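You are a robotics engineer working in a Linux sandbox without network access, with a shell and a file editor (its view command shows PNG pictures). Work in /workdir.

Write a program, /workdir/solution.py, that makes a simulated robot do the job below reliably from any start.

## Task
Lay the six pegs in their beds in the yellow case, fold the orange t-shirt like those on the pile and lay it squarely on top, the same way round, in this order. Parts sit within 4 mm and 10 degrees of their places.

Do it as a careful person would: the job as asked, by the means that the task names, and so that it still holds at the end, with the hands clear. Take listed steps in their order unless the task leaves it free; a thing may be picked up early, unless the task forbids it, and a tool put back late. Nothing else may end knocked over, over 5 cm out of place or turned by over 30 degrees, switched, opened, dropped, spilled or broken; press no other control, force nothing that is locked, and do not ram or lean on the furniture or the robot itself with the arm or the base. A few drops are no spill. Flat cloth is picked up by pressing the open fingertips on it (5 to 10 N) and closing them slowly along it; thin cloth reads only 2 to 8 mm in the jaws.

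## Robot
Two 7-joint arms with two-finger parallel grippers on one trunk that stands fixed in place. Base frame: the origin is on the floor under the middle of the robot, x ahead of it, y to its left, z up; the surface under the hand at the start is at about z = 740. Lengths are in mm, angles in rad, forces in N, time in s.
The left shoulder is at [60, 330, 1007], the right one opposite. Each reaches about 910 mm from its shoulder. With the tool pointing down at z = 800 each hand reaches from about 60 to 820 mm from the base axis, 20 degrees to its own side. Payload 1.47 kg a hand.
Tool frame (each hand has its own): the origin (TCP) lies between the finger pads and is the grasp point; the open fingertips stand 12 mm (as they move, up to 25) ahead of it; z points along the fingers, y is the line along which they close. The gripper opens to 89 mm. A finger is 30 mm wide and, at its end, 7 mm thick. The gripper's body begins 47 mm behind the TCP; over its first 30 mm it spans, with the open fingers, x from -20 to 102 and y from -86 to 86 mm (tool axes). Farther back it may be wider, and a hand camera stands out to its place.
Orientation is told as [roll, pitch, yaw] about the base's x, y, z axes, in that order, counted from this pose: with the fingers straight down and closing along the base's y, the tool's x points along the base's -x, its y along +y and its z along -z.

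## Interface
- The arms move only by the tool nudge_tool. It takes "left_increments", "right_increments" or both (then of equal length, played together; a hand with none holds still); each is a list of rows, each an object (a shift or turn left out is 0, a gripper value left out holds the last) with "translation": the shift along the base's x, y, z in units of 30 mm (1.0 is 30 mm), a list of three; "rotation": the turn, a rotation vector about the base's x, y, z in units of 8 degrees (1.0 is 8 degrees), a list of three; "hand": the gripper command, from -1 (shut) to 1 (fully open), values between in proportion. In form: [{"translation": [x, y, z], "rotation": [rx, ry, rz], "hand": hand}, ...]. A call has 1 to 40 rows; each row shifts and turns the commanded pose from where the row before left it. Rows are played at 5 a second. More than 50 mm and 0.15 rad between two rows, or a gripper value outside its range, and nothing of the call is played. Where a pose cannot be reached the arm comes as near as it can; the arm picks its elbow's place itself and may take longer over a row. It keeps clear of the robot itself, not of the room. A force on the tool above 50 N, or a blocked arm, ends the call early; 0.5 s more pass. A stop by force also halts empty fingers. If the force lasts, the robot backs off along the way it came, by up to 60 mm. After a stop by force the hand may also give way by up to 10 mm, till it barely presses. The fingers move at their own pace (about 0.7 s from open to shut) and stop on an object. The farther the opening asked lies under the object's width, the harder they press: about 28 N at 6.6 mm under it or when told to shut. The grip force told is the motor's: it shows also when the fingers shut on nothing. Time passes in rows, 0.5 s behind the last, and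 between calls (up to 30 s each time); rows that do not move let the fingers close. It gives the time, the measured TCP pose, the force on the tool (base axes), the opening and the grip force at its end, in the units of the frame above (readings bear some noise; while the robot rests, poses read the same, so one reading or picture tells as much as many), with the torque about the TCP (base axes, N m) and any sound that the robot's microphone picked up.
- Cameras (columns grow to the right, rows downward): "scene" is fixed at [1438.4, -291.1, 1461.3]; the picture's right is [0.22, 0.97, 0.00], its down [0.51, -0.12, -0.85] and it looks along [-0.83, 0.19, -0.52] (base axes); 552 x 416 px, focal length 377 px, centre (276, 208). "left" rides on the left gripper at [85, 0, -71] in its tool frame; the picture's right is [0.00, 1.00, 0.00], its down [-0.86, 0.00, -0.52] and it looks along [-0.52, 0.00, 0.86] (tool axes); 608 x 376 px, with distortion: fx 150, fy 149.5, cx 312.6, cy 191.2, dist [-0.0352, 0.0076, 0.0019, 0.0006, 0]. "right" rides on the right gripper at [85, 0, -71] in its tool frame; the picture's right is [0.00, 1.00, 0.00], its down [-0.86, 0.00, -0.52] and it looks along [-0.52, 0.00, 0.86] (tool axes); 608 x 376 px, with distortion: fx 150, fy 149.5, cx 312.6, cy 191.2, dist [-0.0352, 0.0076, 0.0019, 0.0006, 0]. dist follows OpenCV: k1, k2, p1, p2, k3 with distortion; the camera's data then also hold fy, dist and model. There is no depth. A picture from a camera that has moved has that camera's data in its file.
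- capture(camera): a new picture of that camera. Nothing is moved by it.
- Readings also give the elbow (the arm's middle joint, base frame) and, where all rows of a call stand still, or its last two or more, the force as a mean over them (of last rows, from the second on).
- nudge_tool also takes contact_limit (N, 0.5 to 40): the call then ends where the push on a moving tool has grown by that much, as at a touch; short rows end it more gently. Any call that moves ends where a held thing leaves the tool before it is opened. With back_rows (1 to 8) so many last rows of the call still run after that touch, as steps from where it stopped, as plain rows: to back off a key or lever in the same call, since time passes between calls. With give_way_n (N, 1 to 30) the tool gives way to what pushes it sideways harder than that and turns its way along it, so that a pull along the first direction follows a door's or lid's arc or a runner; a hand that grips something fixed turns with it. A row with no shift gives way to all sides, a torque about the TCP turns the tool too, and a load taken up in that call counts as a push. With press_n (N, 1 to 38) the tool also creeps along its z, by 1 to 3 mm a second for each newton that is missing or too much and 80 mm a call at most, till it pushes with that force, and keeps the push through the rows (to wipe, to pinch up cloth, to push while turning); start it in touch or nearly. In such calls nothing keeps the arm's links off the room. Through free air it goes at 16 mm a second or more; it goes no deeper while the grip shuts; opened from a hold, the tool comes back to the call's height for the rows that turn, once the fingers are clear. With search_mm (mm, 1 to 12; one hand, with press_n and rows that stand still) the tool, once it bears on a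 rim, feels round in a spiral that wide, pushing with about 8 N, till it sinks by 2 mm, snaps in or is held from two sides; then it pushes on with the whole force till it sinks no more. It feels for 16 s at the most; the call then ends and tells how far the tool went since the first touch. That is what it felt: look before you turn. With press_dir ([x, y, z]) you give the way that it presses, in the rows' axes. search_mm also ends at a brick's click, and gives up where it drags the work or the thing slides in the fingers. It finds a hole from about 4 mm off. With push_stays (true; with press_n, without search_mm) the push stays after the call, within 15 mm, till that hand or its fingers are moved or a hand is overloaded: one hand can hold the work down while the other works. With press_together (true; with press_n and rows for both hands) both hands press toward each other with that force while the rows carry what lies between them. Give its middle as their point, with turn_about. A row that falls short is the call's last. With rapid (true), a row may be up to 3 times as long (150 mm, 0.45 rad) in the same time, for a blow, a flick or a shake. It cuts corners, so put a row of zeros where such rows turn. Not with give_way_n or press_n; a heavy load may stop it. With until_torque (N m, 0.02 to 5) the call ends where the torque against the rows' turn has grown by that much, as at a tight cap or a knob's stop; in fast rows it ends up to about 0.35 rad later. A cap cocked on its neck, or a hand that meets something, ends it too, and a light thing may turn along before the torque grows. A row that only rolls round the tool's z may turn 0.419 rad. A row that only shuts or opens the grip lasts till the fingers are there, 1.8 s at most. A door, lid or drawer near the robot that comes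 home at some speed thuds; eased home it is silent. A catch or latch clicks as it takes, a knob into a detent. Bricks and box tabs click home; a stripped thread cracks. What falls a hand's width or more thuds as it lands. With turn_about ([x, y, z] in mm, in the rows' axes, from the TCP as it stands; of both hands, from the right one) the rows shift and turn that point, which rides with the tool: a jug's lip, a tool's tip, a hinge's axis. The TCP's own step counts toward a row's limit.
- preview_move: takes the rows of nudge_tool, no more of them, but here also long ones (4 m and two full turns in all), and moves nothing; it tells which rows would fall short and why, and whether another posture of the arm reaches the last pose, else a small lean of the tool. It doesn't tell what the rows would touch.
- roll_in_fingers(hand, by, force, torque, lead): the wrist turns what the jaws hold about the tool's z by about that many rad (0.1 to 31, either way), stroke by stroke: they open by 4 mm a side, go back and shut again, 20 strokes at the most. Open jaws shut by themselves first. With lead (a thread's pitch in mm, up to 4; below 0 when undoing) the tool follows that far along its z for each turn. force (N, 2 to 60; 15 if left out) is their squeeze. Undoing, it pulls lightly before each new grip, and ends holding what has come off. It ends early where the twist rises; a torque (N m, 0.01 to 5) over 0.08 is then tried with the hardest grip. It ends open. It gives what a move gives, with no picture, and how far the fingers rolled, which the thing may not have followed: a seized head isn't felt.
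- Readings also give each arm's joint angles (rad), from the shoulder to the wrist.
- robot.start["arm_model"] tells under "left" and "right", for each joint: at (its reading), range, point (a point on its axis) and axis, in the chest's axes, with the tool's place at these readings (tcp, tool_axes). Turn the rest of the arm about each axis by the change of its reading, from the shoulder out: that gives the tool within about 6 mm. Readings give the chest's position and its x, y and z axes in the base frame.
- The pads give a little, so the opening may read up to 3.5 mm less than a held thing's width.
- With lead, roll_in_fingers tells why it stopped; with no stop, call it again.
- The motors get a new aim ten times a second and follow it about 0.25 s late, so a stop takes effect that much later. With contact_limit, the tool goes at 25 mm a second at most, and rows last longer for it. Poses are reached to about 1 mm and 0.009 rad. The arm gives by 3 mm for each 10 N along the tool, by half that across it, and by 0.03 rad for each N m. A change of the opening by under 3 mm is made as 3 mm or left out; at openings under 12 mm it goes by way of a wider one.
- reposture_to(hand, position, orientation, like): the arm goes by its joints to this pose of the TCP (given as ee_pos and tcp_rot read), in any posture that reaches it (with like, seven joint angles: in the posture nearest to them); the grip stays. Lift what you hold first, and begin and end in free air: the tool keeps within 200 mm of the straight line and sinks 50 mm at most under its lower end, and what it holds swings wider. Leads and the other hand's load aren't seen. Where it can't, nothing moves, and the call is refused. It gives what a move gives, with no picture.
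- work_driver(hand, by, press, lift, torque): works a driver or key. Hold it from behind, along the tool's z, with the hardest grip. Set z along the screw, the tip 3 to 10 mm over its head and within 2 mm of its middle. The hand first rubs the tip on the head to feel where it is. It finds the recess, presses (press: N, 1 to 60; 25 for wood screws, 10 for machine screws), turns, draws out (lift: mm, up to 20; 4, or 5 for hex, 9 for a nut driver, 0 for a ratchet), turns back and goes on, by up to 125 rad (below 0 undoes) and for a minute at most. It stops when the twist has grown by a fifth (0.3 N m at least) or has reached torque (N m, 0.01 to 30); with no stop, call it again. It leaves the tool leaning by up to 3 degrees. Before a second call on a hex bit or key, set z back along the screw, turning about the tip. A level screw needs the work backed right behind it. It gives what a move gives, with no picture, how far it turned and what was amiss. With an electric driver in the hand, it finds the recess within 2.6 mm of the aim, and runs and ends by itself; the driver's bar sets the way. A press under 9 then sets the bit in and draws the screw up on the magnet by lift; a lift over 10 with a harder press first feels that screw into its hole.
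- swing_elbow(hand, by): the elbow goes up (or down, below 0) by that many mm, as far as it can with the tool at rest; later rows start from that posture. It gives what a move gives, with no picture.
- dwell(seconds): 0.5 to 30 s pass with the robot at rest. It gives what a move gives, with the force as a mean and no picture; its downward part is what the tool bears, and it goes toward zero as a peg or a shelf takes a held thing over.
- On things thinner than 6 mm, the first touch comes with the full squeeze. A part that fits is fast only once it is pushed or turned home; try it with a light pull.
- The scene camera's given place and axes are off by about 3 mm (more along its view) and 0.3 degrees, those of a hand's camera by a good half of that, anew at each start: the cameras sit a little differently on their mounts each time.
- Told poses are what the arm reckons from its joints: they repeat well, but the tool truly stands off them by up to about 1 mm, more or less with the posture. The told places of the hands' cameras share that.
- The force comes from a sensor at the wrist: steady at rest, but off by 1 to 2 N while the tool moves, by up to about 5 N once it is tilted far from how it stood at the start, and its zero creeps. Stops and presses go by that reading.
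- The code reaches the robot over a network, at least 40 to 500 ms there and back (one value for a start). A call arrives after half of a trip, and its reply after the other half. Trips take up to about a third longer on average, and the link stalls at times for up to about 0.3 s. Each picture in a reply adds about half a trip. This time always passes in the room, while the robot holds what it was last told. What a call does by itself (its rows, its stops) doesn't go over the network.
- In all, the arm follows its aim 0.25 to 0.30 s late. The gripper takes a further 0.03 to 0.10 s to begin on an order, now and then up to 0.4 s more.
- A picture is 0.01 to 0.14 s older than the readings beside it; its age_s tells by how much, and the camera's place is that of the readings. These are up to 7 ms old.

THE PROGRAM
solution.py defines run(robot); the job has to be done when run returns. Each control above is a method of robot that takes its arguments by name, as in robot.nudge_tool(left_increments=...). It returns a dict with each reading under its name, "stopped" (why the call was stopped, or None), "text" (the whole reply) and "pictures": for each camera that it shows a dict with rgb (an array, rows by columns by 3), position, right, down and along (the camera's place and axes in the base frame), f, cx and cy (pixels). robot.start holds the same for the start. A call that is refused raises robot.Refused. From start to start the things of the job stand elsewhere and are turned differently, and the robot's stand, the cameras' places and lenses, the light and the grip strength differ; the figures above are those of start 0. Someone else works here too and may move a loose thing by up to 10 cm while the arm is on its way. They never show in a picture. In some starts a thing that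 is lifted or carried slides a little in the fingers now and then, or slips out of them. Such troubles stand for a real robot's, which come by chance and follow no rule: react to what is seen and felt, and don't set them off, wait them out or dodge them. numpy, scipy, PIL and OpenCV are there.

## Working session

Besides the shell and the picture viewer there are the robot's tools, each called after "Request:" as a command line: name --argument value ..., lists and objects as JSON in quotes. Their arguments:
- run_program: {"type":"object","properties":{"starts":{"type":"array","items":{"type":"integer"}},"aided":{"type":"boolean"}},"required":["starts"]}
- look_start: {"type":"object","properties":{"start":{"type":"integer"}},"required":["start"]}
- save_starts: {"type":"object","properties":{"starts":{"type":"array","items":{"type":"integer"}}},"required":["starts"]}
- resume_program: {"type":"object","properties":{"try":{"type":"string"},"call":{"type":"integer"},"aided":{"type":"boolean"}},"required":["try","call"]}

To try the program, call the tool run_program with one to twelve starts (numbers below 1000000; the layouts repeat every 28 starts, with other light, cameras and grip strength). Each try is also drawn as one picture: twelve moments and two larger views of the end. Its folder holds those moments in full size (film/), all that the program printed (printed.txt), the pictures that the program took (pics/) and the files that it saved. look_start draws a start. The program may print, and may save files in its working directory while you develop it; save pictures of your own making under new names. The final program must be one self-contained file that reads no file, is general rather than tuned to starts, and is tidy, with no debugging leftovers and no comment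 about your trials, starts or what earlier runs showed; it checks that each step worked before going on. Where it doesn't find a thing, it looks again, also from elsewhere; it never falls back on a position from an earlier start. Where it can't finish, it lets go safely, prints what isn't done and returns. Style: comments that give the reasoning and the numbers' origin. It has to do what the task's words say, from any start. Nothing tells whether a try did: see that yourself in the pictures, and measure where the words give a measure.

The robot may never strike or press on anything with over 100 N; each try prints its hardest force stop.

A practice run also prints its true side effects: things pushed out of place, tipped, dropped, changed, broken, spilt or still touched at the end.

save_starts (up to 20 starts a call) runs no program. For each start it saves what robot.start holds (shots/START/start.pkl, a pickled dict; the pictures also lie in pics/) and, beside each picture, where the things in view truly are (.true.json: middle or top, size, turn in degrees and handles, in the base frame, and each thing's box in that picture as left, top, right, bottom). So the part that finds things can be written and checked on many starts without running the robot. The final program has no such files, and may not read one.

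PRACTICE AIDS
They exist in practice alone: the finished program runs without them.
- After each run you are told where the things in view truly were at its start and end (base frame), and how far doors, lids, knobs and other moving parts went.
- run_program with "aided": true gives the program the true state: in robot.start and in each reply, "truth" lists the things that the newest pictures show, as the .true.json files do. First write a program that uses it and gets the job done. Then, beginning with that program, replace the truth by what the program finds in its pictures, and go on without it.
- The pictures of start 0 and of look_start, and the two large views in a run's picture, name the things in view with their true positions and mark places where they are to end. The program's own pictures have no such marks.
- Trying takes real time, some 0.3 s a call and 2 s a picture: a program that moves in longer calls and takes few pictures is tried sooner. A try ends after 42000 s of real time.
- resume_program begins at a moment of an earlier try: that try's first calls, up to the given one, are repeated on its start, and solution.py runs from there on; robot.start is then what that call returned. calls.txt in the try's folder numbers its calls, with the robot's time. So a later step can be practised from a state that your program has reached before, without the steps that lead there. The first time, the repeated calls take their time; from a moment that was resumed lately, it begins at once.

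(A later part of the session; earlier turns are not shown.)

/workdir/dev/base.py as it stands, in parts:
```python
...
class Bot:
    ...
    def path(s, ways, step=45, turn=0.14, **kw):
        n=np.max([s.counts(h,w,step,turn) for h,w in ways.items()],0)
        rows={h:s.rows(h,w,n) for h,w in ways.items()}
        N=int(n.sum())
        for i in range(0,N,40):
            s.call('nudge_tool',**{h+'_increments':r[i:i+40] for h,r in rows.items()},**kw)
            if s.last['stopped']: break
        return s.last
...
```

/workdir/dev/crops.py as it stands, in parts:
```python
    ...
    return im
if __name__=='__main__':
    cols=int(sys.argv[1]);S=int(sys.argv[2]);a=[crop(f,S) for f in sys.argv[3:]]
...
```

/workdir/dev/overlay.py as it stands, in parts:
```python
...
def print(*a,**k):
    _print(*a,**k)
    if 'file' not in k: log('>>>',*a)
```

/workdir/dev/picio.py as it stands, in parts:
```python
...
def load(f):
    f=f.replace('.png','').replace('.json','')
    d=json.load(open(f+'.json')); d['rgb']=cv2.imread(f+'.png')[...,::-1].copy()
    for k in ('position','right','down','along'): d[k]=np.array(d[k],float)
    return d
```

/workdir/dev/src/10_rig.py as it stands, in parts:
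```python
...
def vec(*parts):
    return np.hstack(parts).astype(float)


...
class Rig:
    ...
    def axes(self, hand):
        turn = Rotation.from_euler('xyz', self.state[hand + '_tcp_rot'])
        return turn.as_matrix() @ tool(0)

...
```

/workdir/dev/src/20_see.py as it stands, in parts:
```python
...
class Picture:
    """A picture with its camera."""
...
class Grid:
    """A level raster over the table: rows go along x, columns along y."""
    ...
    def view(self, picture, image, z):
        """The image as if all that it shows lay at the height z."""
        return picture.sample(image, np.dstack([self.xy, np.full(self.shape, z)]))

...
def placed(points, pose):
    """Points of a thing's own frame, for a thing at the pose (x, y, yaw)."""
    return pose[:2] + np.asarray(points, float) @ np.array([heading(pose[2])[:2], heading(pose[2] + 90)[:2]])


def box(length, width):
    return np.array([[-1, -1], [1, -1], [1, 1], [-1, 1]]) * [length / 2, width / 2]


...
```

```bash
cd /workdir; cat dev/src/20_see.py dev/src/30_pegs.py dev/overlay.py dev/x_pegs.py dev/build.sh
```

```text
# ---------------------------------------------------------------- seeing

class Picture:
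    """A picture with its camera."""

    def __init__(self, data):
        self.rgb = np.asarray(data['rgb'], np.float32)
        self.position = vec(data['position'])
        self.axes = np.array([data['right'], data['down'], data['along']], float)
        self.focal = vec(data['f'], data.get('fy', data['f']))
        self.centre = vec(data['cx'], data['cy'])
        self.dist = vec(data.get('dist', np.zeros(5)))
        # Below row 295 a hand's camera shows only its own gripper.
        self.rows = 295 if 'dist' in data else len(self.rgb) - 1

    def pixels(self, points):
        seen = (points - self.position) @ self.axes.T
        x, y = (seen[..., i] / np.maximum(seen[..., 2], 1.0) for i in (0, 1))
        k1, k2, p1, p2, k3 = self.dist
        r2 = x * x + y * y
        radial = 1 + r2 * (k1 + r2 * (k2 + r2 * k3))
        bent = np.stack([x * radial + 2 * p1 * x * y + p2 * (r2 + 2 * x * x),
                         y * radial + 2 * p2 * x * y + p1 * (r2 + 2 * y * y)], axis=-1)
        return np.clip(self.centre + self.focal * bent, -9, 9999)

    def sample(self, image, points):
        """The image's values at a 2-D array of places; NaN where out of view."""
        u, v = np.moveaxis(self.pixels(points).astype(np.float32), -1, 0)
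        values = cv2.remap(np.asarray(image, np.float32), u, v, cv2.INTER_LINEAR)
        values[(u < 0) | (v < 0) | (u > image.shape[1] - 1) | (v > self.rows)] = np.nan
        return values

    def blueness(self):
        r, g, b = np.moveaxis(self.rgb, -1, 0)
        return (b - np.maximum(r, 0.8 * g)) / (b + r + 30)

    def yellowness(self):
        r, g, b = np.moveaxis(self.rgb, -1, 0)
        return (np.minimum(r, g) - b) / (np.maximum(r, g) + 30) - np.maximum(r - 1.3 * g, 0) / (r + 30)

    def is_finger(self):
        """The fingers are black; a peg's shaded side is dark too, but blue."""
        black = (self.rgb.max(axis=-1) < 48) & (self.blueness() < 0.15)
        return cv2.dilate(cv2.erode(black.astype(np.uint8), np.ones((3, 3))), np.ones((6, 6))) > 0


class Grid:
    """A level raster over the table: rows go along x, columns along y."""

    def __init__(self, low, high, pitch):
        self.low, self.pitch = vec(low), pitch
        self.xy = np.stack(np.meshgrid(*(np.arange(a, b, pitch) for a, b in zip(low, high)),
                                       indexing='ij'), axis=-1).astype(float)
        self.shape = self.xy.shape[:2]

    def view(self, picture, image, z):
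        """The image as if all that it shows lay at the height z."""
        return picture.sample(image, np.dstack([self.xy, np.full(self.shape, z)]))

    def draw(self, *polygons):
        mask = np.zeros(self.shape, np.uint8)
        for polygon in polygons:
            cells = (np.asarray(polygon)[:, 1::-1] - self.low[::-1]) / self.pitch
            cv2.fillPoly(mask, [np.round(cells * 8).astype(np.int32)], 1, shift=3)
        return mask > 0


def placed(points, pose):
    """Points of a thing's own frame, for a thing at the pose (x, y, yaw)."""
    return pose[:2] + np.asarray(points, float) @ np.array([heading(pose[2])[:2], heading(pose[2] + 90)[:2]])


def box(length, width):
    return np.array([[-1, -1], [1, -1], [1, 1], [-1, 1]]) * [length / 2, width / 2]


def find_boxes(grid, score, size, margin, count, turn_step=6):
    """Poses of boxes of this size that score higher than the band round them.

    Gives up to count pairs (contrast, pose), the best first. The weakest side
    of the band counts most, so that a strip of something larger is no match.
    """
    reach = grid.pitch * np.ceil((norm(size) / 2 + 1.5 * margin) / grid.pitch)
    stamp = Grid([-reach] * 2, [reach + 0.1] * 2, grid.pitch)
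    score = np.nan_to_num(score).astype(np.float32)
    yaws = np.arange(0, 180, turn_step)
    contrasts = []
    for yaw in yaws:
        pose = vec(0, 0, yaw)
        inner = stamp.draw(placed(box(*(vec(size) - 3)), pose))
        band = stamp.draw(placed(box(*(vec(size) + 2 * margin)), pose))
        band &= ~stamp.draw(placed(box(*size), pose))
        left = stamp.xy @ heading(yaw + 90)[:2] > 0
        means = [cv2.filter2D(score, -1, (m / m.sum()).astype(np.float32), borderType=cv2.BORDER_CONSTANT)
                 for m in (inner, band & left, band & ~left)]
        contrasts.append(means[0] - 0.75 * np.maximum(*means[1:]) - 0.25 * np.minimum(*means[1:]))
    best, best_yaw = np.max(contrasts, axis=0), yaws[np.argmax(contrasts, axis=0)]
    found = []
    for _ in range(count):
        cell = np.unravel_index(np.argmax(best), best.shape)
        found.append((best[cell], vec(grid.xy[cell], best_yaw[cell])))
        best[grid.draw(placed(box(*(1.7 * vec(size))), found[-1][1]))] = -1
    return found


def fit_prism(picture, score, outline, bottom, top, pose, searches, scalable=False):
    """Fit an upright prism's silhouette to the edges where the score falls.

    The outline runs counterclockwise. Each of the searches is how far to either
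    side an edge is looked for. Gives the pose, the apparent scale and the share
    of the visible outline that has an edge; one that is 1 mm off counts half.
    """
    ends = np.roll(outline, -1, axis=0)
    points, normals = [], []
    for a, b in zip(outline, ends):
        count = max(1, int(norm(b - a) / 2.5))
        points += [a + (b - a) * (i + 0.5) / count for i in range(count)]
        normals += [heading(bearing(b - a) - 90)[:2]] * count
    points, normals = np.array(points), np.array(normals)
    score = np.where(picture.is_finger(), np.nan, score)
    pose, scale, share = vec(pose), 1.0, 0.0
    for search in searches:
        p = placed(points * scale, pose)
        n = placed(normals, vec(0, 0, pose[2]))
        # Where a side faces the camera, its foot bounds the silhouette.
        z = np.where(np.sum(n * (picture.position[:2] - p), axis=1) > 0, bottom, top)
        offsets = np.arange(-search - 1, search + 1.01, 0.25)
        line = p[:, None] + offsets[:, None] * n[:, None]
        values = picture.sample(score, np.dstack([line, np.broadcast_to(z[:, None], line.shape[:2])]))
        seen = ~np.isnan(values).any(axis=1)
        if seen.sum() < 12:
            return pose, scale, 0.0
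        p, n = p[seen], n[seen]
        fall = np.maximum(values[seen, :-8] - values[seen, 8:], 0)
        peak = fall.max(axis=1)
        crest = np.maximum(fall - 0.7 * peak[:, None], 0) + 1e-9
        miss = crest @ offsets[4:-4] / crest.sum(axis=1)
        arm = p - pose[:2]
        columns = [n[:, 0], n[:, 1], (arm[:, 0] * n[:, 1] - arm[:, 1] * n[:, 0]) / 50,
                   np.sum(arm * n, axis=1) / 50 * scalable]
        slopes = np.column_stack(columns)
        strength = np.clip(peak / (np.percentile(peak, 75) + 1e-9), 0, 1) ** 2
        change = np.zeros(4)
        for _ in range(6):
            weight = strength / (1 + ((miss - slopes @ change) / (0.25 * search)) ** 2)
            change = np.linalg.solve(slopes.T * weight @ slopes + 0.05 * np.eye(4), slopes.T * weight @ miss)
        pose += vec(change[:2], np.degrees(change[2] / 50))
        scale += change[3] / 50
        share = np.mean((peak > 0.04) / (1 + (miss - slopes @ change) ** 2))
    return pose, scale, share


# ---------------------------------------------------------------- the pegs

# Shapes as measured in rectified pictures of the hand's camera. A bed is 79 by
# 22 mm and 4 mm deep, which leaves a peg 1.5 mm of play to each side.
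CASE_SIZE, CASE_TOP, BED_DEPTH = (184, 140), TABLE + 15, 4
BEDS = np.array([(u, v) for u in (-44, 44) for v in (-44, 0, 44)])
PEG_SIZE, PEG_HEIGHT, TRAY_FLOOR = (76, 19), 16, TABLE + 4
PEG_OUTLINE = np.array([(-38, -6.2), (12, -9), (32, -9.3), (36.5, -7.5), (38, -3.5),
                        (38, 3.5), (36.5, 7.5), (32, 9.3), (12, 9), (-38, 6.2)])
PEG_GRASP = 14      # from the middle toward the head, whose sides are parallel
PEG_BELOW = 6.5     # so much stays below the fingertips: the bed's depth and 2.5 mm
PEG_OPENING = 33    # halfway into the 25 mm gaps between the pegs, fingers included


def across(pose):
    """Axes for jaws that shut across this pose's length.

    Of the two yaws, take the one with the camera away from the high bench on
    the left and well away from the wrist's stop.
    """
    return tool(nearest_turn(pose[2], -245, 180))


def lies_on(pose, case):
    return bool(np.all(np.abs(placed([pose[:2] - case[:2]], vec(0, 0, -case[2]))) < vec(CASE_SIZE) / 2))


def fit_case(picture, case, search):
    return fit_prism(picture, picture.yellowness(), box(*CASE_SIZE), TABLE, CASE_TOP, case,
                     [search, search, 3, 2, 2], scalable=True)


def fit_peg(picture, pose, bottom, search, turns=(0, 180)):
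    """The peg's pose, with the yaw toward its head, and the fit's quality."""
    score = np.clip(picture.blueness(), -0.1, 0.35)
    fits = [fit_prism(picture, score, PEG_OUTLINE, bottom, bottom + PEG_HEIGHT, pose + [0, 0, turn],
                      [search, search, 2, 2]) for turn in turns]
    pose, _, share = max(fits, key=lambda fit: fit[2])
    return pose, share


def find_case(picture, grid):
    score = np.clip(grid.view(picture, picture.yellowness(), CASE_TOP - 4), 0, 0.6)
    (contrast, case), = find_boxes(grid, score, CASE_SIZE, 14, 1)
    return case if contrast > 0.08 else None


def find_pegs(picture, grid, count):
    score = np.clip(grid.view(picture, picture.blueness(), TRAY_FLOOR + 12) * 5 - 0.4, 0, 1)
    return [pose for contrast, pose in find_boxes(grid, score, (76, 17), 9, count) if contrast > 0.33]


def survey_pegs(rig, middle):
    """The case and all six pegs, seen from above the middle or from near it."""
    grid = Grid((200, -150), (920, 520), 2.5)
    for shift, height in (((0, 0), 260), ((0, -60), 380), ((-90, 60), 300), ((90, 20), 300), ((0, -200), 340)):
        # The camera stands 85 mm right of the tips and sees more to its left.
        rig.go('left', vec(middle + shift + [0, 40], TABLE + height), tool(-270), OPEN)
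        picture = rig.look('left')
        case, pegs = find_case(picture, grid), find_pegs(picture, grid, 6)
        if case is not None and len(pegs) == 6:
            break
    if case is None:
        raise Setback('the case was not found')
    return fit_case(picture, case, 8)[0], pegs


def pick_peg(rig, peg, bottom):
    """Take the peg after a close look; gives its pose in the hand's frame."""
    rig.go('left', vec(peg[:2], CASE_TOP + 55), across(peg), PEG_OPENING)
    picture = rig.look('left')
    near = find_pegs(picture, Grid(peg[:2] - 70, peg[:2] + 70, 1.5), 4)
    near = [pose for pose in near if norm(pose[:2] - peg[:2]) < 18]
    if not near:
        raise Setback('the peg has been moved')
    peg, share = fit_peg(picture, near[0], bottom, 4)
    if share < 0.4:
        raise Setback('the peg does not show clearly')
    spot = placed([(PEG_GRASP, 0)], peg)[0]
    axes = within_reach('left', vec(spot, bottom), across(peg))
    # A leant hand touches with one finger's corner; it shuts about the peg's middle.
    corner = abs(axes[2, 0]) * 15 + abs(axes[2, 1]) * (PEG_OPENING / 2 + 7)
    spot = spot + axes[:2, 2] * 3
    rig.move({'left': [(vec(spot, bottom + 45), axes, None), (vec(spot, bottom + corner + 22), None, None)]})
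    rig.touch_down('left', TABLE + corner - 3)
    floor = rig.tip('left')[2] - corner + 0.7
    if floor > bottom + 9:
        rig.go('left', rig.tip('left') + 50 * UP)
        raise Setback('the fingers came down on something beside the peg')
    if bottom == CASE_TOP - BED_DEPTH:
        floor -= BED_DEPTH
    rig.go('left', vec(spot, floor + max(PEG_BELOW, corner + 0.5)))
    below = rig.tip('left')[2] - floor
    rig.grip(['left'], 8)
    rig.go('left', vec(spot, CASE_TOP + 30), step=20)
    if not 12 < rig.opening('left') < 24:
        raise Setback('the peg is not in the fingers')
    head = heading(peg[2]) @ rig.axes('left')[:, 0]
    return np.sign(head), below


def seat_peg(rig, case, bed, head, below):
    """Lay the held peg in its bed, steering by pictures that show them both."""
    def hand_pose():
        return vec(rig.tip('left')[:2], bearing(head * rig.axes('left')[:, 0]))

    held = vec(-PEG_GRASP, 0, 0)
    # On the way the peg's underside stays 6 mm over the pegs that lie there.
    height = CASE_TOP - BED_DEPTH + PEG_HEIGHT + 6 + below
    axes = across(case)
    goal = placed([bed], case)[0] + PEG_GRASP * head * axes[:2, 0]
    for look in range(6):
        rig.go('left', vec(goal, height), axes, step=30)
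        if rig.opening('left') < 12:
            raise Setback('the peg slipped out')
        picture = rig.look('left')
        seen, scale, share = fit_case(picture, case, 5)
        if share < 0.5 or abs(scale - 1) > 0.05:
            found = find_case(picture, Grid(case[:2] - 240, case[:2] + 240, 2.5))
            if found is None:
                case = survey_pegs(rig, case[:2])[0]
            else:
                case = vec(found[:2], nearest_turn(found[2], case[2], 180))
            axes = across(case)
            goal = placed([bed], case)[0] + PEG_GRASP * head * axes[:2, 0]
            continue
        case, hand = seen, hand_pose()
        guess = vec(placed([held[:2]], hand)[0], hand[2] + held[2])
        peg, share = fit_peg(picture, guess, rig.tip('left')[2] - below, 7, turns=[0])
        if share < 0.4:
            peg = guess
        held = vec(placed([peg[:2] - hand[:2]], vec(0, 0, -hand[2]))[0], peg[2] - hand[2])
        turn = nearest_turn(case[2] - peg[2], 0, 180)
        goal = placed([bed * scale], case)[0] - placed([held[:2]], vec(0, 0, hand[2] + turn))[0]
        axes = tool(yaw_and_lean(rig.axes('left'))[0] + turn)
        if norm(goal - hand[:2]) < 6 and abs(turn) < 4:
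            break
    else:
        raise Setback('the case could not be kept in view')
    rig.move({'left': [(vec(goal, height), axes, None), (vec(goal, CASE_TOP + below + 3), None, None)]}, step=10)
    rig.touch_down('left', CASE_TOP - BED_DEPTH + below - 4)
    if rig.tip('left')[2] - below > CASE_TOP - BED_DEPTH / 2:
        rig.play({'left': [{}, {}]}, press_n=8, search_mm=4)
    rig.grip(['left'], PEG_OPENING - 3)
    rig.go('left', rig.tip('left') + 40 * UP, step=20)


def is_seated(rig, case, bed):
    """Whether the peg under the hand lies within its bed's play."""
    picture = rig.look('left')
    case, scale, _ = fit_case(picture, case, 8)
    middle = placed([bed * scale], case)[0]
    peg, share = fit_peg(picture, vec(middle, case[2]), CASE_TOP - BED_DEPTH, 5)
    along, aside = np.abs(placed([peg[:2] - middle], vec(0, 0, -case[2]))[0])
    return share > 0.5 and along < 2.3 and aside < 2.2 and abs(nearest_turn(peg[2] - case[2], 0, 180)) < 4


def lay_pegs(rig):
    """Fill the beds one by one, with a fresh survey before each peg."""
    middle, perched = vec(620, 220), None
    for _ in range(18):
        case, pegs = survey_pegs(rig, middle)
        free, loose = [], list(pegs)
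        for bed in BEDS:
            spot = placed([bed], case)[0]
            inside = [peg for peg in loose if norm(peg[:2] - spot) < 7
                      and abs(nearest_turn(peg[2] - case[2], 0, 180)) < 10
                      and (perched is None or norm(spot - perched) > 20)]
            loose = [peg for peg in loose if not any(peg is other for other in inside)]
            if not inside:
                free.append(bed)
        if not free:
            return
        if not loose:
            raise Setback('%d of the pegs could not be found' % len(free))
        middle = (case[:2] + np.mean(loose, axis=0)[:2]) / 2
        # Pegs astray on the case go first, as they may lie in the way.
        peg = min(loose, key=lambda pose: norm(pose[:2] - case[:2]))
        bed = min(free, key=lambda b: norm(placed([b], case)[0] - peg[:2]) * (1 if lies_on(peg, case) else -1))
        perched = None
        try:
            head, below = pick_peg(rig, peg, CASE_TOP - 2 if lies_on(peg, case) else TRAY_FLOOR)
            seat_peg(rig, case, bed, head, below)
            if not is_seated(rig, case, bed):
                perched = placed([bed], case)[0]
        except Setback as setback:
            print('Trying again:', setback)
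            put_down_peg(rig)
    raise Setback('not all the pegs lie in their beds')


def put_down_peg(rig):
    """Whatever the left hand still holds is set down, not dropped."""
    if 12 < rig.opening('left') < 24:
        rig.touch_down('left', TABLE)
        rig.grip(['left'], PEG_OPENING)
    rig.go('left', rig.tip('left') + 50 * UP, step=20)



# ===== development overlay: logging only =====
import time as _time, sys as _sys
def log(*a):
    with open('log.txt','a') as f: print(*a,file=f)
def fm(v,d=0): return None if v is None else (np.round(np.asarray(v,float),d).tolist() if d else np.round(np.asarray(v,float)).astype(int).tolist())
THINGS={}; NOW=[]; CALL=[0]
class Spy:
    def __init__(s,robot):
        s.r=robot; s.start=robot.start; s.Refused=robot.Refused; s.note(robot.start)
    def note(s,r):
        if r.get('truth') is not None and r.get('pictures'):
            NOW[:]=r['truth']
        for t in r.get('truth',[]): THINGS[t['name']]=t
    def __getattr__(s,name):
        def call(**kw):
            t=_time.time(); r=getattr(s.r,name)(**kw); CALL[0]+=1; s.note(r)
            f=_sys._getframe(1); who=[]
            while f and len(who)<2:
                if f.f_code.co_name not in ('play','move','go','grip','look','touch_down','wrapped','<listcomp>','<dictcomp>'): who.append(f.f_code.co_name)
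                f=f.f_back
            if name=='capture':
                import pickle
                sh=THINGS.get('orange t-shirt')
                pickle.dump((r['pictures'][kw['camera']],list(NOW),who),open(f'cap_{CALL[0]:03d}.pkl','wb'))
                log(f"#{CALL[0]} cap {kw['camera']} {who[0]}",*([fm(sh['own_corners']),fm(sh['neck']),sh['lies_open']] if sh and 'peg' not in ''.join(who) else []))
            else:
                hs=[h for h in SIDE if h+'_increments' in kw] or list(SIDE)
                log(f"#{CALL[0]} {who[0]} t={r['time_s']} r={_time.time()-t:.0f}",*[f"{h[0].upper()}={fm(r[h+'_ee_pos'],1 if 'peg' in ''.join(who) else 0)} w{r[h+'_grip_width']} g{r[h+'_gripper_force']:.0f} {fm(r[h+'_contact_force'])}" for h in hs],(r.get('stopped') or '')[:110],*['!!'+l[:190] for l in r['text'].split('\n') if 'reach' in l or 'sound' in l or 'sank' in l])
            return r
        return call
def spy_on(*names):
    for n in names:
        def make(f,n):
            def wrapped(*a,**k):
                r=f(*a,**k)
                def show(x):
                    if isinstance(x,(tuple,list)): return [show(y) for y in x]
                    if isinstance(x,np.ndarray): return fm(x,1) if x.size<20 else x.shape
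                    if isinstance(x,(float,np.floating)): return round(float(x),3)
                    return x
                log('   ',n,show(r)); return r
            return wrapped
        globals()[n]=make(globals()[n],n)
_print=print
def print(*a,**k):
    _print(*a,**k)
    if 'file' not in k: log('>>>',*a)
spy_on('fit_case','fit_peg','find_case','find_pegs','is_seated','pick_peg')
def run(robot):
    rig=Rig(Spy(robot))
    rig.move({'left':[(vec(500,270,1050),tool(-270),None)],'right':[(vec(480,-330,1080),tool(-180),None)]})
    try: lay_pegs(rig)
    except Setback as s: print('Not done:',s)
    for p,y in (((620,-480,1030),-180),((560,-330,1050),-270),((560,-130,1050),-270)):
        rig.go('right',vec(p),tool(y)); rig.look('right')
    rig.look('scene')
#!/bin/sh
# build.sh EXPERIMENT: core + logging overlay + experiment
cd /workdir; cat dev/src/*.py dev/overlay.py "$1" > solution.py; python3 -m py_compile solution.py
```

```bash
cd /workdir; grep -n "force\|Force" runs/017_start4/log.txt | head; echo; grep -n "force\|Force" runs/017_start17/log.txt | head; echo; sed -n 1,90p runs/017_start0/log.txt | cut -c1-220
```

```text
12:#7 pick_peg t=13.0 r=6 L=[628.3, 244.5, 770.0] w32.8 g0 [0, 0, 1] stopped in row 8 (left hand): the force on the tool changed by as much as was asked; the commanded pose now li
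26:#16 seat_peg t=21.4 r=3 L=[419.1, 240.9, 787.9] w18.3 g26 [0, 0, 0] stopped in row 2 (left hand): the force on the tool changed by as much as was asked; the commanded pose now li
44:#26 pick_peg t=45.0 r=3 L=[409.7, 241.9, 779.8] w32.8 g0 [-1, 1, 2] stopped in row 5 (left hand): the force on the tool changed by as much as was asked; the commanded pose now li
58:#34 pick_peg t=55.5 r=5 L=[632.4, 337.4, 770.2] w33.2 g0 [0, 0, 1] stopped in row 7 (left hand): the force on the tool changed by as much as was asked; the commanded pose now li
68:#41 seat_peg t=63.2 r=4 L=[451.0, 226.0, 787.7] w18.3 g24 [0, 0, 1] stopped in row 3 (left hand): the force on the tool changed by as much as was asked; the commanded pose now li
86:#51 pick_peg t=91.5 r=5 L=[451.1, 231.6, 780.1] w32.3 g0 [0, 1, 1] stopped in row 7 (left hand): the force on the tool changed by as much as was asked; the commanded pose now li
116:#67 put_down_peg t=109.0 r=6 L=[428.5, 355.3, 785.8] w18.3 g28 [0, 0, 0] stopped in row 6 (left hand): the force on the tool changed by as much as was asked; the commanded pose now li
129:#75 pick_peg t=120.0 r=4 L=[408.4, 242.7, 779.7] w32.3 g0 [-1, 0, 2] stopped in row 5 (left hand): the force on the tool changed by as much as was asked; the commanded pose now li
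143:#83 pick_peg t=130.2 r=4 L=[407.5, 242.1, 779.8] w32.8 g0 [-1, 0, 2] stopped in row 5 (left hand): the force on the tool changed by as much as was asked; the commanded pose now li
157:#91 pick_peg t=140.4 r=4 L=[407.7, 241.1, 779.6] w32.8 g0 [-1, -1, 2] stopped in row 5 (left hand): the force on the tool changed by as much as was asked; the commanded pose now li

12:#7 pick_peg t=14.4 r=6 L=[725.3, 320.1, 768.4] w33.2 g1 [0, 0, 1] stopped in row 7 (left hand): the force on the tool changed by as much as was asked; the commanded pose now li
22:#14 seat_peg t=24.2 r=3 L=[469.3, 269.3, 786.8] w18.3 g20 [0, 0, 0] stopped in row 2 (left hand): the force on the tool changed by as much as was asked; the commanded pose now li
40:#24 pick_peg t=53.5 r=5 L=[721.4, 226.6, 769.7] w32.8 g0 [0, 0, 0] stopped in row 7 (left hand): the force on the tool changed by as much as was asked; the commanded pose now li
56:#34 pick_peg t=70.1 r=5 L=[723.0, 228.2, 769.9] w33.2 g0 [0, 0, 1] stopped in row 8 (left hand): the force on the tool changed by as much as was asked; the commanded pose now li
66:#41 seat_peg t=80.1 r=4 L=[496.4, 358.3, 786.4] w18.3 g21 [0, 0, 0] stopped in row 3 (left hand): the force on the tool changed by as much as was asked; the commanded pose now li
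83:#50 pick_peg t=106.6 r=3 L=[484.0, 360.2, 818.9] w33.2 g0 [0, 0, 0] stopped in row 2 (left hand): the force on the tool passed its limit at 101 N (the readings are from after the
84:#51 pick_peg t=107.8 r=2 L=[484.4, 360.2, 818.7] w33.2 g0 [0, 0, 1] stopped in row 2 (left hand): the force on the tool changed by as much as was asked; the commanded pose now li
98:#59 pick_peg t=122.0 r=6 L=[763.9, 273.1, 769.6] w33.6 g0 [0, 0, 1] stopped in row 8 (left hand): the force on the tool changed by as much as was asked; the commanded pose now li
108:#66 seat_peg t=131.7 r=5 L=[503.4, 304.1, 783.1] w18.3 g20 [0, 0, 0] stopped in row 3 (left hand): the force on the tool changed by as much as was asked; the commanded pose now li
125:#75 pick_peg t=146.3 r=4 L=[486.6, 312.6, 779.7] w32.8 g0 [0, 0, 1] stopped in row 7 (left hand): the force on the tool changed by as much as was asked; the commanded pose now li

#1 run t=7.4 r=12 L=[500, 270, 1075] w88.8 g0 [0, 0, 0] R=[482, -330, 1104] w88.8 g0 [0, 0, 0] 
#2 survey_pegs t=9.7 r=4 L=[620.0, 260.8, 1025.3] w88.8 g0 [0, 0, 0] 
#3 cap left survey_pegs
    find_case [520.0, 140.0, 54.0]
    find_pegs [[727.5, 110.0, 84.0], [770.0, 105.0, 84.0], [780.0, 197.5, 78.0], [737.5, 202.5, 72.0], [695.0, 210.0, 72.0], [682.5, 115.0, 84.0]]
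    fit_case [[523.2, 138.4, 54.9], 1.014, 0.889]
#4 pick_peg t=13.5 r=5 L=[683.2, 115.4, 835.7] w32.8 g0 [0, 0, 0] 
#5 cap left pick_peg
    find_pegs [[684.5, 117.0, 90.0], [726.5, 109.5, 90.0]]
    fit_peg [[684.0, 118.3, 89.8], 0.89]
#6 pick_peg t=15.7 r=3 L=[683.5, 132.4, 790.2] w32.8 g0 [0, 0, 0] 
#7 pick_peg t=17.8 r=5 L=[683.2, 131.7, 769.6] w33.3 g0 [0, 0, 0] stopped in row 8 (left hand): the force on the tool changed by as much as was asked; the commanded pose now li
#8 pick_peg t=18.7 r=2 L=[684.3, 132.5, 777.1] w32.8 g0 [0, 0, 0] 
#9 pick_peg t=19.7 r=3 L=[684.2, 132.5, 777.0] w18.4 g26 [0, 0, 0] 
#10 pick_peg t=20.8 r=3 L=[683.9, 132.4, 809.7] w18.4 g26 [0, 0, 0] 
    pick_peg [-1.0, 6.8]
#11 seat_peg t=23.1 r=6 L=[470.2, 138.0, 805.1] w18.4 g26 [0, 0, 0] 
#12 cap left seat_peg
    fit_case [[520.6, 137.1, 55.0], 0.986, 0.935]
    fit_peg [[465.7, 132.3, 54.5], 0.74]
#13 seat_peg t=24.2 r=3 L=[465.0, 132.4, 804.9] w18.4 g26 [0, 0, 0] 
#14 cap left seat_peg
    fit_case [[521.1, 137.3, 54.9], 0.989, 0.948]
    fit_peg [[462.1, 128.4, 54.6], 0.721]
#15 seat_peg t=25.7 r=4 L=[463.1, 130.9, 789.2] w18.4 g26 [0, 0, 0] 
#16 seat_peg t=27.1 r=4 L=[462.8, 131.4, 784.6] w18.4 g26 [0, 0, 0] stopped in row 3 (left hand): the force on the tool changed by as much as was asked; the commanded pose now li
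#17 seat_peg t=28.2 r=2 L=[462.9, 131.3, 784.5] w30.4 g0 [0, 0, 0] 
#18 seat_peg t=29.2 r=2 L=[463.0, 130.9, 824.6] w30.4 g0 [0, 0, 0] 
#19 cap left is_seated
    fit_case [[521.5, 137.6, 54.9], 0.994, 0.844]
    fit_peg [[453.9, 117.5, 54.4], 0.903]
    is_seated False
#20 survey_pegs t=31.6 r=4 L=[627.5, 188.1, 1024.8] w88.8 g0 [0, 0, 0] 
#21 cap left survey_pegs
    find_case [522.5, 140.0, 54.0]
    find_pegs [[770.0, 105.0, 84.0], [727.5, 110.0, 84.0], [450.0, 117.5, 54.0], [782.5, 200.0, 78.0], [695.0, 210.0, 72.0], [737.5, 200.0, 72.0]]
    fit_case [[523.1, 138.1, 54.9], 1.007, 0.828]
#22 pick_peg t=35.1 r=5 L=[449.6, 116.9, 835.2] w33.3 g0 [0, 0, 0] 
#23 cap left pick_peg
    find_pegs [[458.0, 122.5, 54.0]]
    fit_peg [[455.5, 119.5, 55.0], 0.784]
#24 pick_peg t=36.6 r=2 L=[463.7, 131.0, 800.1] w33.3 g0 [0, 0, 1] 
#25 pick_peg t=38.7 r=4 L=[463.8, 130.5, 779.7] w33.3 g0 [0, 0, 0] stopped in row 7 (left hand): the force on the tool changed by as much as was asked; the commanded pose now li
#26 pick_peg t=39.6 r=2 L=[463.5, 131.8, 786.7] w33.3 g0 [0, 0, 0] 
#27 pick_peg t=40.6 r=3 L=[463.6, 131.8, 786.6] w18.4 g25 [0, 0, 0] 
#28 pick_peg t=41.7 r=3 L=[462.9, 130.7, 810.3] w18.4 g24 [0, 0, 0] 
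    pick_peg [-1.0, 6.3]
#29 seat_peg t=42.5 r=2 L=[470.1, 139.0, 804.4] w18.4 g24 [0, 0, 0] 
#30 cap left seat_peg
    fit_case [[521.1, 137.2, 54.8], 0.99, 0.939]
    fit_peg [[465.9, 132.6, 55.0], 0.743]
#31 seat_peg t=43.6 r=3 L=[464.4, 133.1, 804.1] w18.4 g24 [0, 0, 0] 
#32 cap left seat_peg
    fit_case [[520.9, 137.2, 54.8], 0.988, 0.943]
    fit_peg [[461.8, 128.4, 54.6], 0.749]
#33 seat_peg t=45.1 r=4 L=[463.3, 131.3, 788.7] w18.4 g24 [0, 0, 0] 
#34 seat_peg t=46.4 r=3 L=[463.3, 131.1, 786.5] w18.4 g24 [0, 1, 1] stopped in row 3 (left hand): the force on the tool changed by as much as was asked; the commanded pose now li
#35 seat_peg t=63.6 r=55 L=[465.0, 130.9, 784.2] w18.4 g24 [3, 0, 5] 
#36 seat_peg t=65.1 r=4 L=[464.7, 130.8, 784.1] w30.4 g0 [0, 0, 0] 
#37 seat_peg t=66.2 r=2 L=[460.4, 132.0, 819.3] w30.4 g0 [0, 0, 0] 
#38 cap left is_seated
    fit_case [[522.8, 135.8, 55.3], 0.994, 0.828]
    fit_peg [[460.1, 120.8, 57.4], 0.807]
    is_seated False
#39 survey_pegs t=68.6 r=5 L=[608.3, 187.6, 1026.3] w88.8 g0 [0, 0, 0] 
#40 cap left survey_pegs
    find_case [522.5, 137.5, 54.0]
    find_pegs [[727.5, 110.0, 84.0], [770.0, 105.0, 84.0], [737.5, 202.5, 72.0], [780.0, 197.5, 78.0], [455.0, 117.5, 60.0], [695.0, 210.0, 72.0]]
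    fit_case [[524.6, 136.1, 55.0], 1.006, 0.852]
#41 pick_peg t=72.8 r=6 L=[455.0, 117.0, 834.3] w33.3 g0 [0, 0, 0] 
#42 cap left pick_peg
    find_pegs [[460.0, 122.5, 54.0]]
    fit_peg [[455.0, 113.7, 56.8], 0.862]
#43 pick_peg t=74.2 r=2 L=[462.5, 125.4, 799.4] w33.3 g0 [0, 0, 0] 
#44 pick_peg t=76.5 r=4 L=[463.6, 125.7, 779.7] w33.3 g0 [0, 0, 2] stopped in row 8 (left hand): the force on the tool changed by as much as was asked; the commanded pose now li
#45 pick_peg t=77.3 r=2 L=[462.0, 125.1, 786.8] w33.3 g0 [0, 0, 0] 
#46 pick_peg t=78.6 r=3 L=[462.1, 124.9, 787.1] w17.9 g23 [0, 0, 0] 
#47 pick_peg t=79.6 r=3 L=[462.3, 125.4, 809.8] w17.9 g22 [0, 0, 0] 
    pick_peg [-1.0, 6.4]
#48 seat_peg t=80.5 r=3 L=[471.4, 137.3, 803.9] w17.9 g23 [0, 0, 0] 
#49 cap left seat_peg
    fit_case [[522.5, 135.6, 55.1], 0.992, 0.919]
    fit_peg [[462.2, 122.5, 56.7], 0.493]
#50 seat_peg t=82.0 r=4 L=[471.7, 138.4, 790.8] w17.9 g22 [0, 0, 2] 
#51 seat_peg t=83.1 r=3 L=[471.2, 138.5, 790.3] w17.9 g22 [0, 0, 0] stopped in row 2 (left hand): the force on the tool changed by as much as was asked; the commanded pose now li
#52 seat_peg t=100.3 r=60 L=[467.9, 142.5, 785.9] w17.9 g23 [-7, 0, 11] 
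#53 seat_peg t=101.8 r=4 L=[468.2, 142.6, 785.3] w29.6 g0 [0, 0, 0] 
#54 seat_peg t=102.9 r=2 L=[470.0, 144.1, 821.1] w29.6 g0 [0, 0, -1] 
#55 cap left is_seated
    fit_case [[522.8, 140.2, 54.2], 0.993, 0.879]
```

```bash
cd /workdir; python3 -c "
import pickle
p,t,w=pickle.load(open('runs/017_start0/cap_003.pkl','rb'))
print(w, {k:v for k,v in p.items() if k!='rgb'})
for x in t: print(x)
"; ls runs/017_start0 | head -30
```

```text
['survey_pegs', 'lay_pegs'] {'position': array([ 620.1,  175. , 1096.6]), 'right': array([-1.    , -0.0025,  0.0023]), 'down': array([-0.001 ,  0.8557,  0.5176]), 'along': array([-0.0033,  0.5174, -0.8557]), 'f': 150.0, 'cx': 312.6, 'cy': 191.2, 'fy': 149.5, 'dist': array([-0.0352,  0.0076,  0.0019,  0.0006,  0.    ]), 'model': 'radial', 'age_s': 0.08}
{'name': 'yellow peg case', 'centre': [520.0, 137.0, 747.0], 'size': [184.0, 140.0, 15.0], 'yaw': -125.0, 'tilt': 0, 'foot_top_z': [740.0, 755.0]}
{'name': 'blue storm peg', 'centre': [683.0, 114.0, 752.0], 'size': [76.0, 19.0, 16.0], 'yaw': 89.0, 'tilt': 0, 'foot_top_z': [744.0, 760.0]}
{'name': 'blue storm peg', 'centre': [694.0, 208.0, 752.0], 'size': [76.0, 19.0, 16.0], 'yaw': 76.0, 'tilt': 0, 'foot_top_z': [744.0, 760.0]}
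{'name': 'blue storm peg', 'centre': [727.0, 109.0, 752.0], 'size': [76.0, 19.0, 16.0], 'yaw': -93.0, 'tilt': 0, 'foot_top_z': [744.0, 760.0]}
{'name': 'blue storm peg', 'centre': [738.0, 203.0, 752.0], 'size': [76.0, 19.0, 16.0], 'yaw': -103.0, 'tilt': 0, 'foot_top_z': [744.0, 760.0]}
{'name': 'blue storm peg', 'centre': [771.0, 104.0, 752.0], 'size': [76.0, 19.0, 16.0], 'yaw': 87.0, 'tilt': 0, 'foot_top_z': [744.0, 760.0]}
{'name': 'blue storm peg', 'centre': [782.0, 198.0, 752.0], 'size': [76.0, 19.0, 16.0], 'yaw': 78.0, 'tilt': 0, 'foot_top_z': [744.0, 760.0]}
{'name': 'orange t-shirt', 'centre': [427.0, -547.0, 778.0], 'corners': [[466.0, -659.0, 753.0], [510.0, -480.0, 753.0], [362.0, -467.0, 759.0], [333.0, -596.0, 747.0]], 'top_z': 860.0, 'own_corners': [[522.0, -512.0, 747.0], [430.0, -512.0, 745.0], [356.0, -477.0, 748.0], [464.0, -641.0, 745.0]], 'lies_open': 0.23, 'neck': [334.0, -591.0, 755.0]}
{'name': 'peg tray', 'centre': [732.0, 156.0, 746.0], 'size': [200.0, 150.0, 13.0], 'yaw': 83.0, 'tilt': 0, 'foot_top_z': [740.0, 753.0]}
{'name': 'small white clothes basket', 'centre': [426.0, -558.0, 785.0], 'size': [320.0, 242.0, 90.0], 'yaw': 92.0, 'tilt': 0, 'foot_top_z': [740.0, 830.0]}
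{'name': 'laundry soap bar', 'centre': [530.0, 640.0, 875.0], 'size': [85.0, 55.0, 30.0], 'yaw': -160.0, 'tilt': 0, 'foot_top_z': [860.0, 890.0]}
calls.txt
cap_003.pkl
cap_005.pkl
cap_012.pkl
cap_014.pkl
cap_019.pkl
cap_021.pkl
cap_023.pkl
cap_030.pkl
cap_032.pkl
cap_038.pkl
cap_040.pkl
cap_042.pkl
cap_049.pkl
cap_055.pkl
cap_057.pkl
cap_059.pkl
cap_066.pkl
cap_072.pkl
cap_074.pkl
cap_076.pkl
cap_083.pkl
cap_085.pkl
cap_090.pkl
cap_092.pkl
cap_094.pkl
cap_101.pkl
cap_103.pkl
cap_109.pkl
cap_111.pkl
```

```bash
cd /workdir; grep -n "passed its limit" runs/017_start*/log.txt | cut -c1-200; echo; grep -B8 -A2 "passed its limit" runs/017_start4/log.txt | cut -c1-170 | head -40;  grep -B10 -A2 "passed its limit" runs/017_start17/log.txt | cut -c1-170 | head -30
```

```text
runs/017_start17/log.txt:83:#50 pick_peg t=106.6 r=3 L=[484.0, 360.2, 818.9] w33.2 g0 [0, 0, 0] stopped in row 2 (left hand): the force on the tool passed its limit at 101 N (the readings are from aft
runs/017_start17/log.txt:212:#127 pick_peg t=265.3 r=3 L=[501.7, 369.0, 819.4] w32.8 g0 [0, 1, -1] stopped in row 2 (left hand): the force on the tool passed its limit at 68 N (the readings are from a
runs/017_start17/log.txt:296:#175 pick_peg t=336.1 r=4 L=[509.9, 303.4, 793.1] w33.2 g0 [0, 0, 0] stopped in row 2 (left hand): the force on the tool passed its limit at 50 N (the readings are from af
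runs/017_start4/log.txt:314:#181 pick_peg t=270.6 r=3 L=[434.1, 360.3, 816.3] w32.8 g0 [-1, -2, 2] stopped in row 2 (left hand): the force on the tool passed its limit at 90 N (the readings are from a
runs/017_start4/log.txt:328:#189 pick_peg t=282.5 r=3 L=[432.5, 362.2, 816.1] w33.6 g0 [-1, -1, 4] stopped in row 2 (left hand): the force on the tool passed its limit at 137 N (the readings are from 

#178 cap left survey_pegs
    find_case [477.5, 245.0, 78.0]
    find_pegs [[677.5, 320.0, 84.0], [677.5, 225.0, 96.0], [445.0, 357.5, 156.0], [720.0, 322.5, 84.0], [720.0, 227.5, 96.0], [805.0, 397.5, 102.0]]
    fit_case [[479.5, 246.7, 75.2], 0.963, 0.228]
#179 pick_peg t=269.1 r=9 L=[445.1, 355.8, 834.4] w32.8 g0 [0, 0, 0] 
#180 cap left pick_peg
    find_pegs [[439.5, 358.0, 156.0]]
    fit_peg [[437.5, 358.3, 154.8], 0.923]
#181 pick_peg t=270.6 r=3 L=[434.1, 360.3, 816.3] w32.8 g0 [-1, -2, 2] stopped in row 2 (left hand): the force on the tool passed its limit at 90 N (the readings are from
#182 pick_peg t=271.6 r=2 L=[434.3, 360.2, 816.7] w32.8 g0 [0, 0, 1] stopped in row 2 (left hand): the force on the tool changed by as much as was asked; the commanded po
#183 pick_peg t=272.7 r=2 L=[433.9, 361.2, 867.2] w32.8 g0 [0, 1, 0] 
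--
#186 cap left survey_pegs
    find_case [477.5, 245.0, 78.0]
    find_pegs [[677.5, 320.0, 84.0], [677.5, 225.0, 96.0], [442.5, 357.5, 156.0], [720.0, 227.5, 96.0], [720.0, 322.5, 84.0], [880.0, 410.0, 6.0]]
    fit_case [[474.7, 246.4, 74.4], 0.972, 0.231]
#187 pick_peg t=281.0 r=8 L=[441.6, 357.6, 834.5] w33.2 g0 [0, 0, 0] 
#188 cap left pick_peg
    find_pegs [[438.5, 358.0, 156.0]]
    fit_peg [[437.3, 357.9, 154.5], 0.926]
#189 pick_peg t=282.5 r=3 L=[432.5, 362.2, 816.1] w33.6 g0 [-1, -1, 4] stopped in row 2 (left hand): the force on the tool passed its limit at 137 N (the readings are fro
#190 pick_peg t=283.4 r=2 L=[432.7, 362.0, 816.3] w33.2 g0 [-2, -1, 2] stopped in row 2 (left hand): the force on the tool changed by as much as was asked; the commanded 
#191 pick_peg t=284.6 r=3 L=[432.6, 361.9, 866.6] w33.2 g0 [0, 0, 0] 
    is_seated False
#46 survey_pegs t=100.4 r=6 L=[652.9, 312.6, 1024.1] w88.8 g0 [0, 0, 1] 
#47 cap left survey_pegs
    find_case [535.0, 295.0, 162.0]
    find_pegs [[810.0, 207.5, 96.0], [807.5, 302.5, 84.0], [765.0, 207.5, 96.0], [765.0, 300.0, 84.0], [480.0, 267.5, 162.0], [505.0, 350.0, 162.0]]
    fit_case [[533.9, 293.2, 160.6], 0.997, 0.866]
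#48 pick_peg t=104.7 r=8 L=[505.5, 349.4, 835.6] w33.2 g0 [0, 0, 0] 
#49 cap left pick_peg
    find_pegs [[499.5, 352.0, 162.0]]
    fit_peg [[496.0, 353.5, 158.0], 0.611]
#50 pick_peg t=106.6 r=3 L=[484.0, 360.2, 818.9] w33.2 g0 [0, 0, 0] stopped in row 2 (left hand): the force on the tool passed its limit at 101 N (the readings are from a
#51 pick_peg t=107.8 r=2 L=[484.4, 360.2, 818.7] w33.2 g0 [0, 0, 1] stopped in row 2 (left hand): the force on the tool changed by as much as was asked; the commanded pos
#52 pick_peg t=109.1 r=3 L=[483.8, 360.0, 869.0] w33.2 g0 [0, 0, 0] 
--
    is_seated False
#123 survey_pegs t=258.9 r=5 L=[603.1, 338.8, 1025.5] w88.8 g0 [0, 0, 0] 
#124 cap left survey_pegs
    find_case [580.0, 305.0, 72.0]
    find_pegs [[807.5, 302.5, 84.0], [807.5, 210.0, 96.0], [765.0, 207.5, 96.0], [510.0, 365.0, 162.0], [482.5, 285.0, 162.0], [865.0, 412.5, 18.0]]
    fit_case [[583.4, 310.0, 68.5], 0.969, 0.276]
#125 pick_peg t=263.4 r=9 L=[510.4, 365.4, 834.8] w32.8 g0 [0, 0, 0] 
#126 cap left pick_peg
    find_pegs [[504.5, 367.0, 156.0], [491.0, 305.5, 54.0], [468.5, 301.0, 6.0]]
    fit_peg [[506.8, 366.3, 156.1], 0.865]
#127 pick_peg t=265.3 r=3 L=[501.7, 369.0, 819.4] w32.8 g0 [0, 1, -1] stopped in row 2 (left hand): the force on the tool passed its limit at 68 N (the readings are from 
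#128 pick_peg t=266.6 r=3 L=[502.3, 367.4, 819.4] w32.8 g0 [0, -1, 0] stopped in row 2 (left hand): the force on the tool changed by as much as was asked; the commanded p
#129 pick_peg t=267.7 r=2 L=[501.5, 368.1, 869.0] w32.8 g0 [0, 0, 0] 
--
#170 put_down_peg t=328.6 r=3 L=[507.5, 294.6, 894.7] w32.8 g0 [0, 0, 0] 
#171 survey_pegs t=330.4 r=3 L=[607.6, 331.5, 1025.2] w88.8 g0 [0, 0, 0] 
```

```bash
cd /workdir; cat > dev/showcap.py <<'EOF'
"""showcap.py OUT files... : rectified views round the peg under the hand with truth drawn"""
import sys,pickle,numpy as np,cv2
sys.path.insert(0,'dev')
src=''.join(open(f).read() for f in sorted(__import__('glob').glob('dev/src/*.py')))
exec(src)
def load(f):
    p,t,w=pickle.load(open(f,'rb')); return Picture(p),t,w
def rect(f,z,half=70,pitch=0.35,centre=None):
    pic,truth,who=load(f)
    pegs=[t for t in truth if 'storm' in t['name']]
    # the point under the tips
    tip=pic.position+pic.axes.T@np.array([0,0.86*85*1+(-0.52)*(-71-25)*-1*-1,0])*0
    fwd=pic.axes[2]*0.86-pic.axes[1]*0.52; xax=-pic.axes[1]*0.86-pic.axes[2]*0.52
    tip=pic.position+fwd*96-xax*85
    c=tip[:2] if centre is None else centre
    g=Grid(c-half,c+half,pitch)
    im=np.nan_to_num(g.view(pic,pic.rgb,z)).astype(np.uint8).copy()
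    for t in pegs:
        pose=vec(t['centre'][:2],t['yaw'])
        P=(placed(box(76,19),pose)[:,::-1]-g.low[::-1])/pitch
        cv2.polylines(im,[np.round(P).astype(np.int32)],True,(255,0,0),1)
        a=(placed([(30,0)],pose)[0][::-1]-g.low[::-1])/pitch
        cv2.circle(im,tuple(np.round(a).astype(int)),3,(255,0,0),-1)
    cv2.putText(im,f.split('/')[-2][4:]+' '+f[-7:-4]+' '+who[0],(3,14),0,0.45,(255,255,255),1)
    return im[:,:,::-1]
if __name__=='__main__':
    ims=[rect(a.split('@')[0],float(a.split('@')[1])) for a in sys.argv[2:]]
    s=min(i.shape[0] for i in ims); ims=[i[:s,:s] for i in ims]
    while len(ims)%3: ims.append(ims[0]*0)
    cv2.imwrite(sys.argv[1],np.vstack([np.hstack(ims[i:i+3]) for i in range(0,len(ims),3)]))
EOF
R=runs/017_start0; python3 dev/showcap.py tmp/m1.png $R/cap_005.pkl@758 $R/cap_014.pkl@786 $R/cap_019.pkl@765 $R/cap_021.pkl@765 $R/cap_023.pkl@765 $R/cap_038.pkl@765
python3 -c "
import pickle
for n in (5,12,14,19,21,23,30,32,38):
    p,t,w=pickle.load(open('runs/017_start0/cap_%03d.pkl'%n,'rb'))
    print(n,w[0],[(x['centre'],x['yaw'],x['tilt']) for x in t if ('storm' in x['name'] or 'case' in x['name']) and x['centre'][0]<690])
"
```

```text
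5 pick_peg [([520.0, 137.0, 747.0], -125.0, 0), ([683.0, 114.0, 752.0], 89.0, 0)]
12 seat_peg [([520.0, 137.0, 747.0], -125.0, 0), ([459.0, 124.0, 780.0], 54.0, 0)]
14 seat_peg [([520.0, 137.0, 747.0], -125.0, 0), ([454.0, 118.0, 780.0], 54.0, 0)]
19 is_seated [([520.0, 137.0, 747.0], -125.0, 0), ([453.0, 117.0, 761.0], 55.0, 3)]
21 survey_pegs [([520.0, 137.0, 747.0], -125.0, 0), ([453.0, 117.0, 761.0], 55.0, 3)]
23 pick_peg [([520.0, 137.0, 747.0], -125.0, 0), ([453.0, 117.0, 761.0], 55.0, 3)]
30 seat_peg [([520.0, 137.0, 747.0], -125.0, 0), ([460.0, 125.0, 779.0], 55.0, 3)]
32 seat_peg [([520.0, 137.0, 747.0], -125.0, 0), ([454.0, 119.0, 779.0], 55.0, 3)]
38 is_seated [([522.0, 135.0, 747.0], -125.0, 0), ([456.0, 116.0, 761.0], 57.0, 3)]
```

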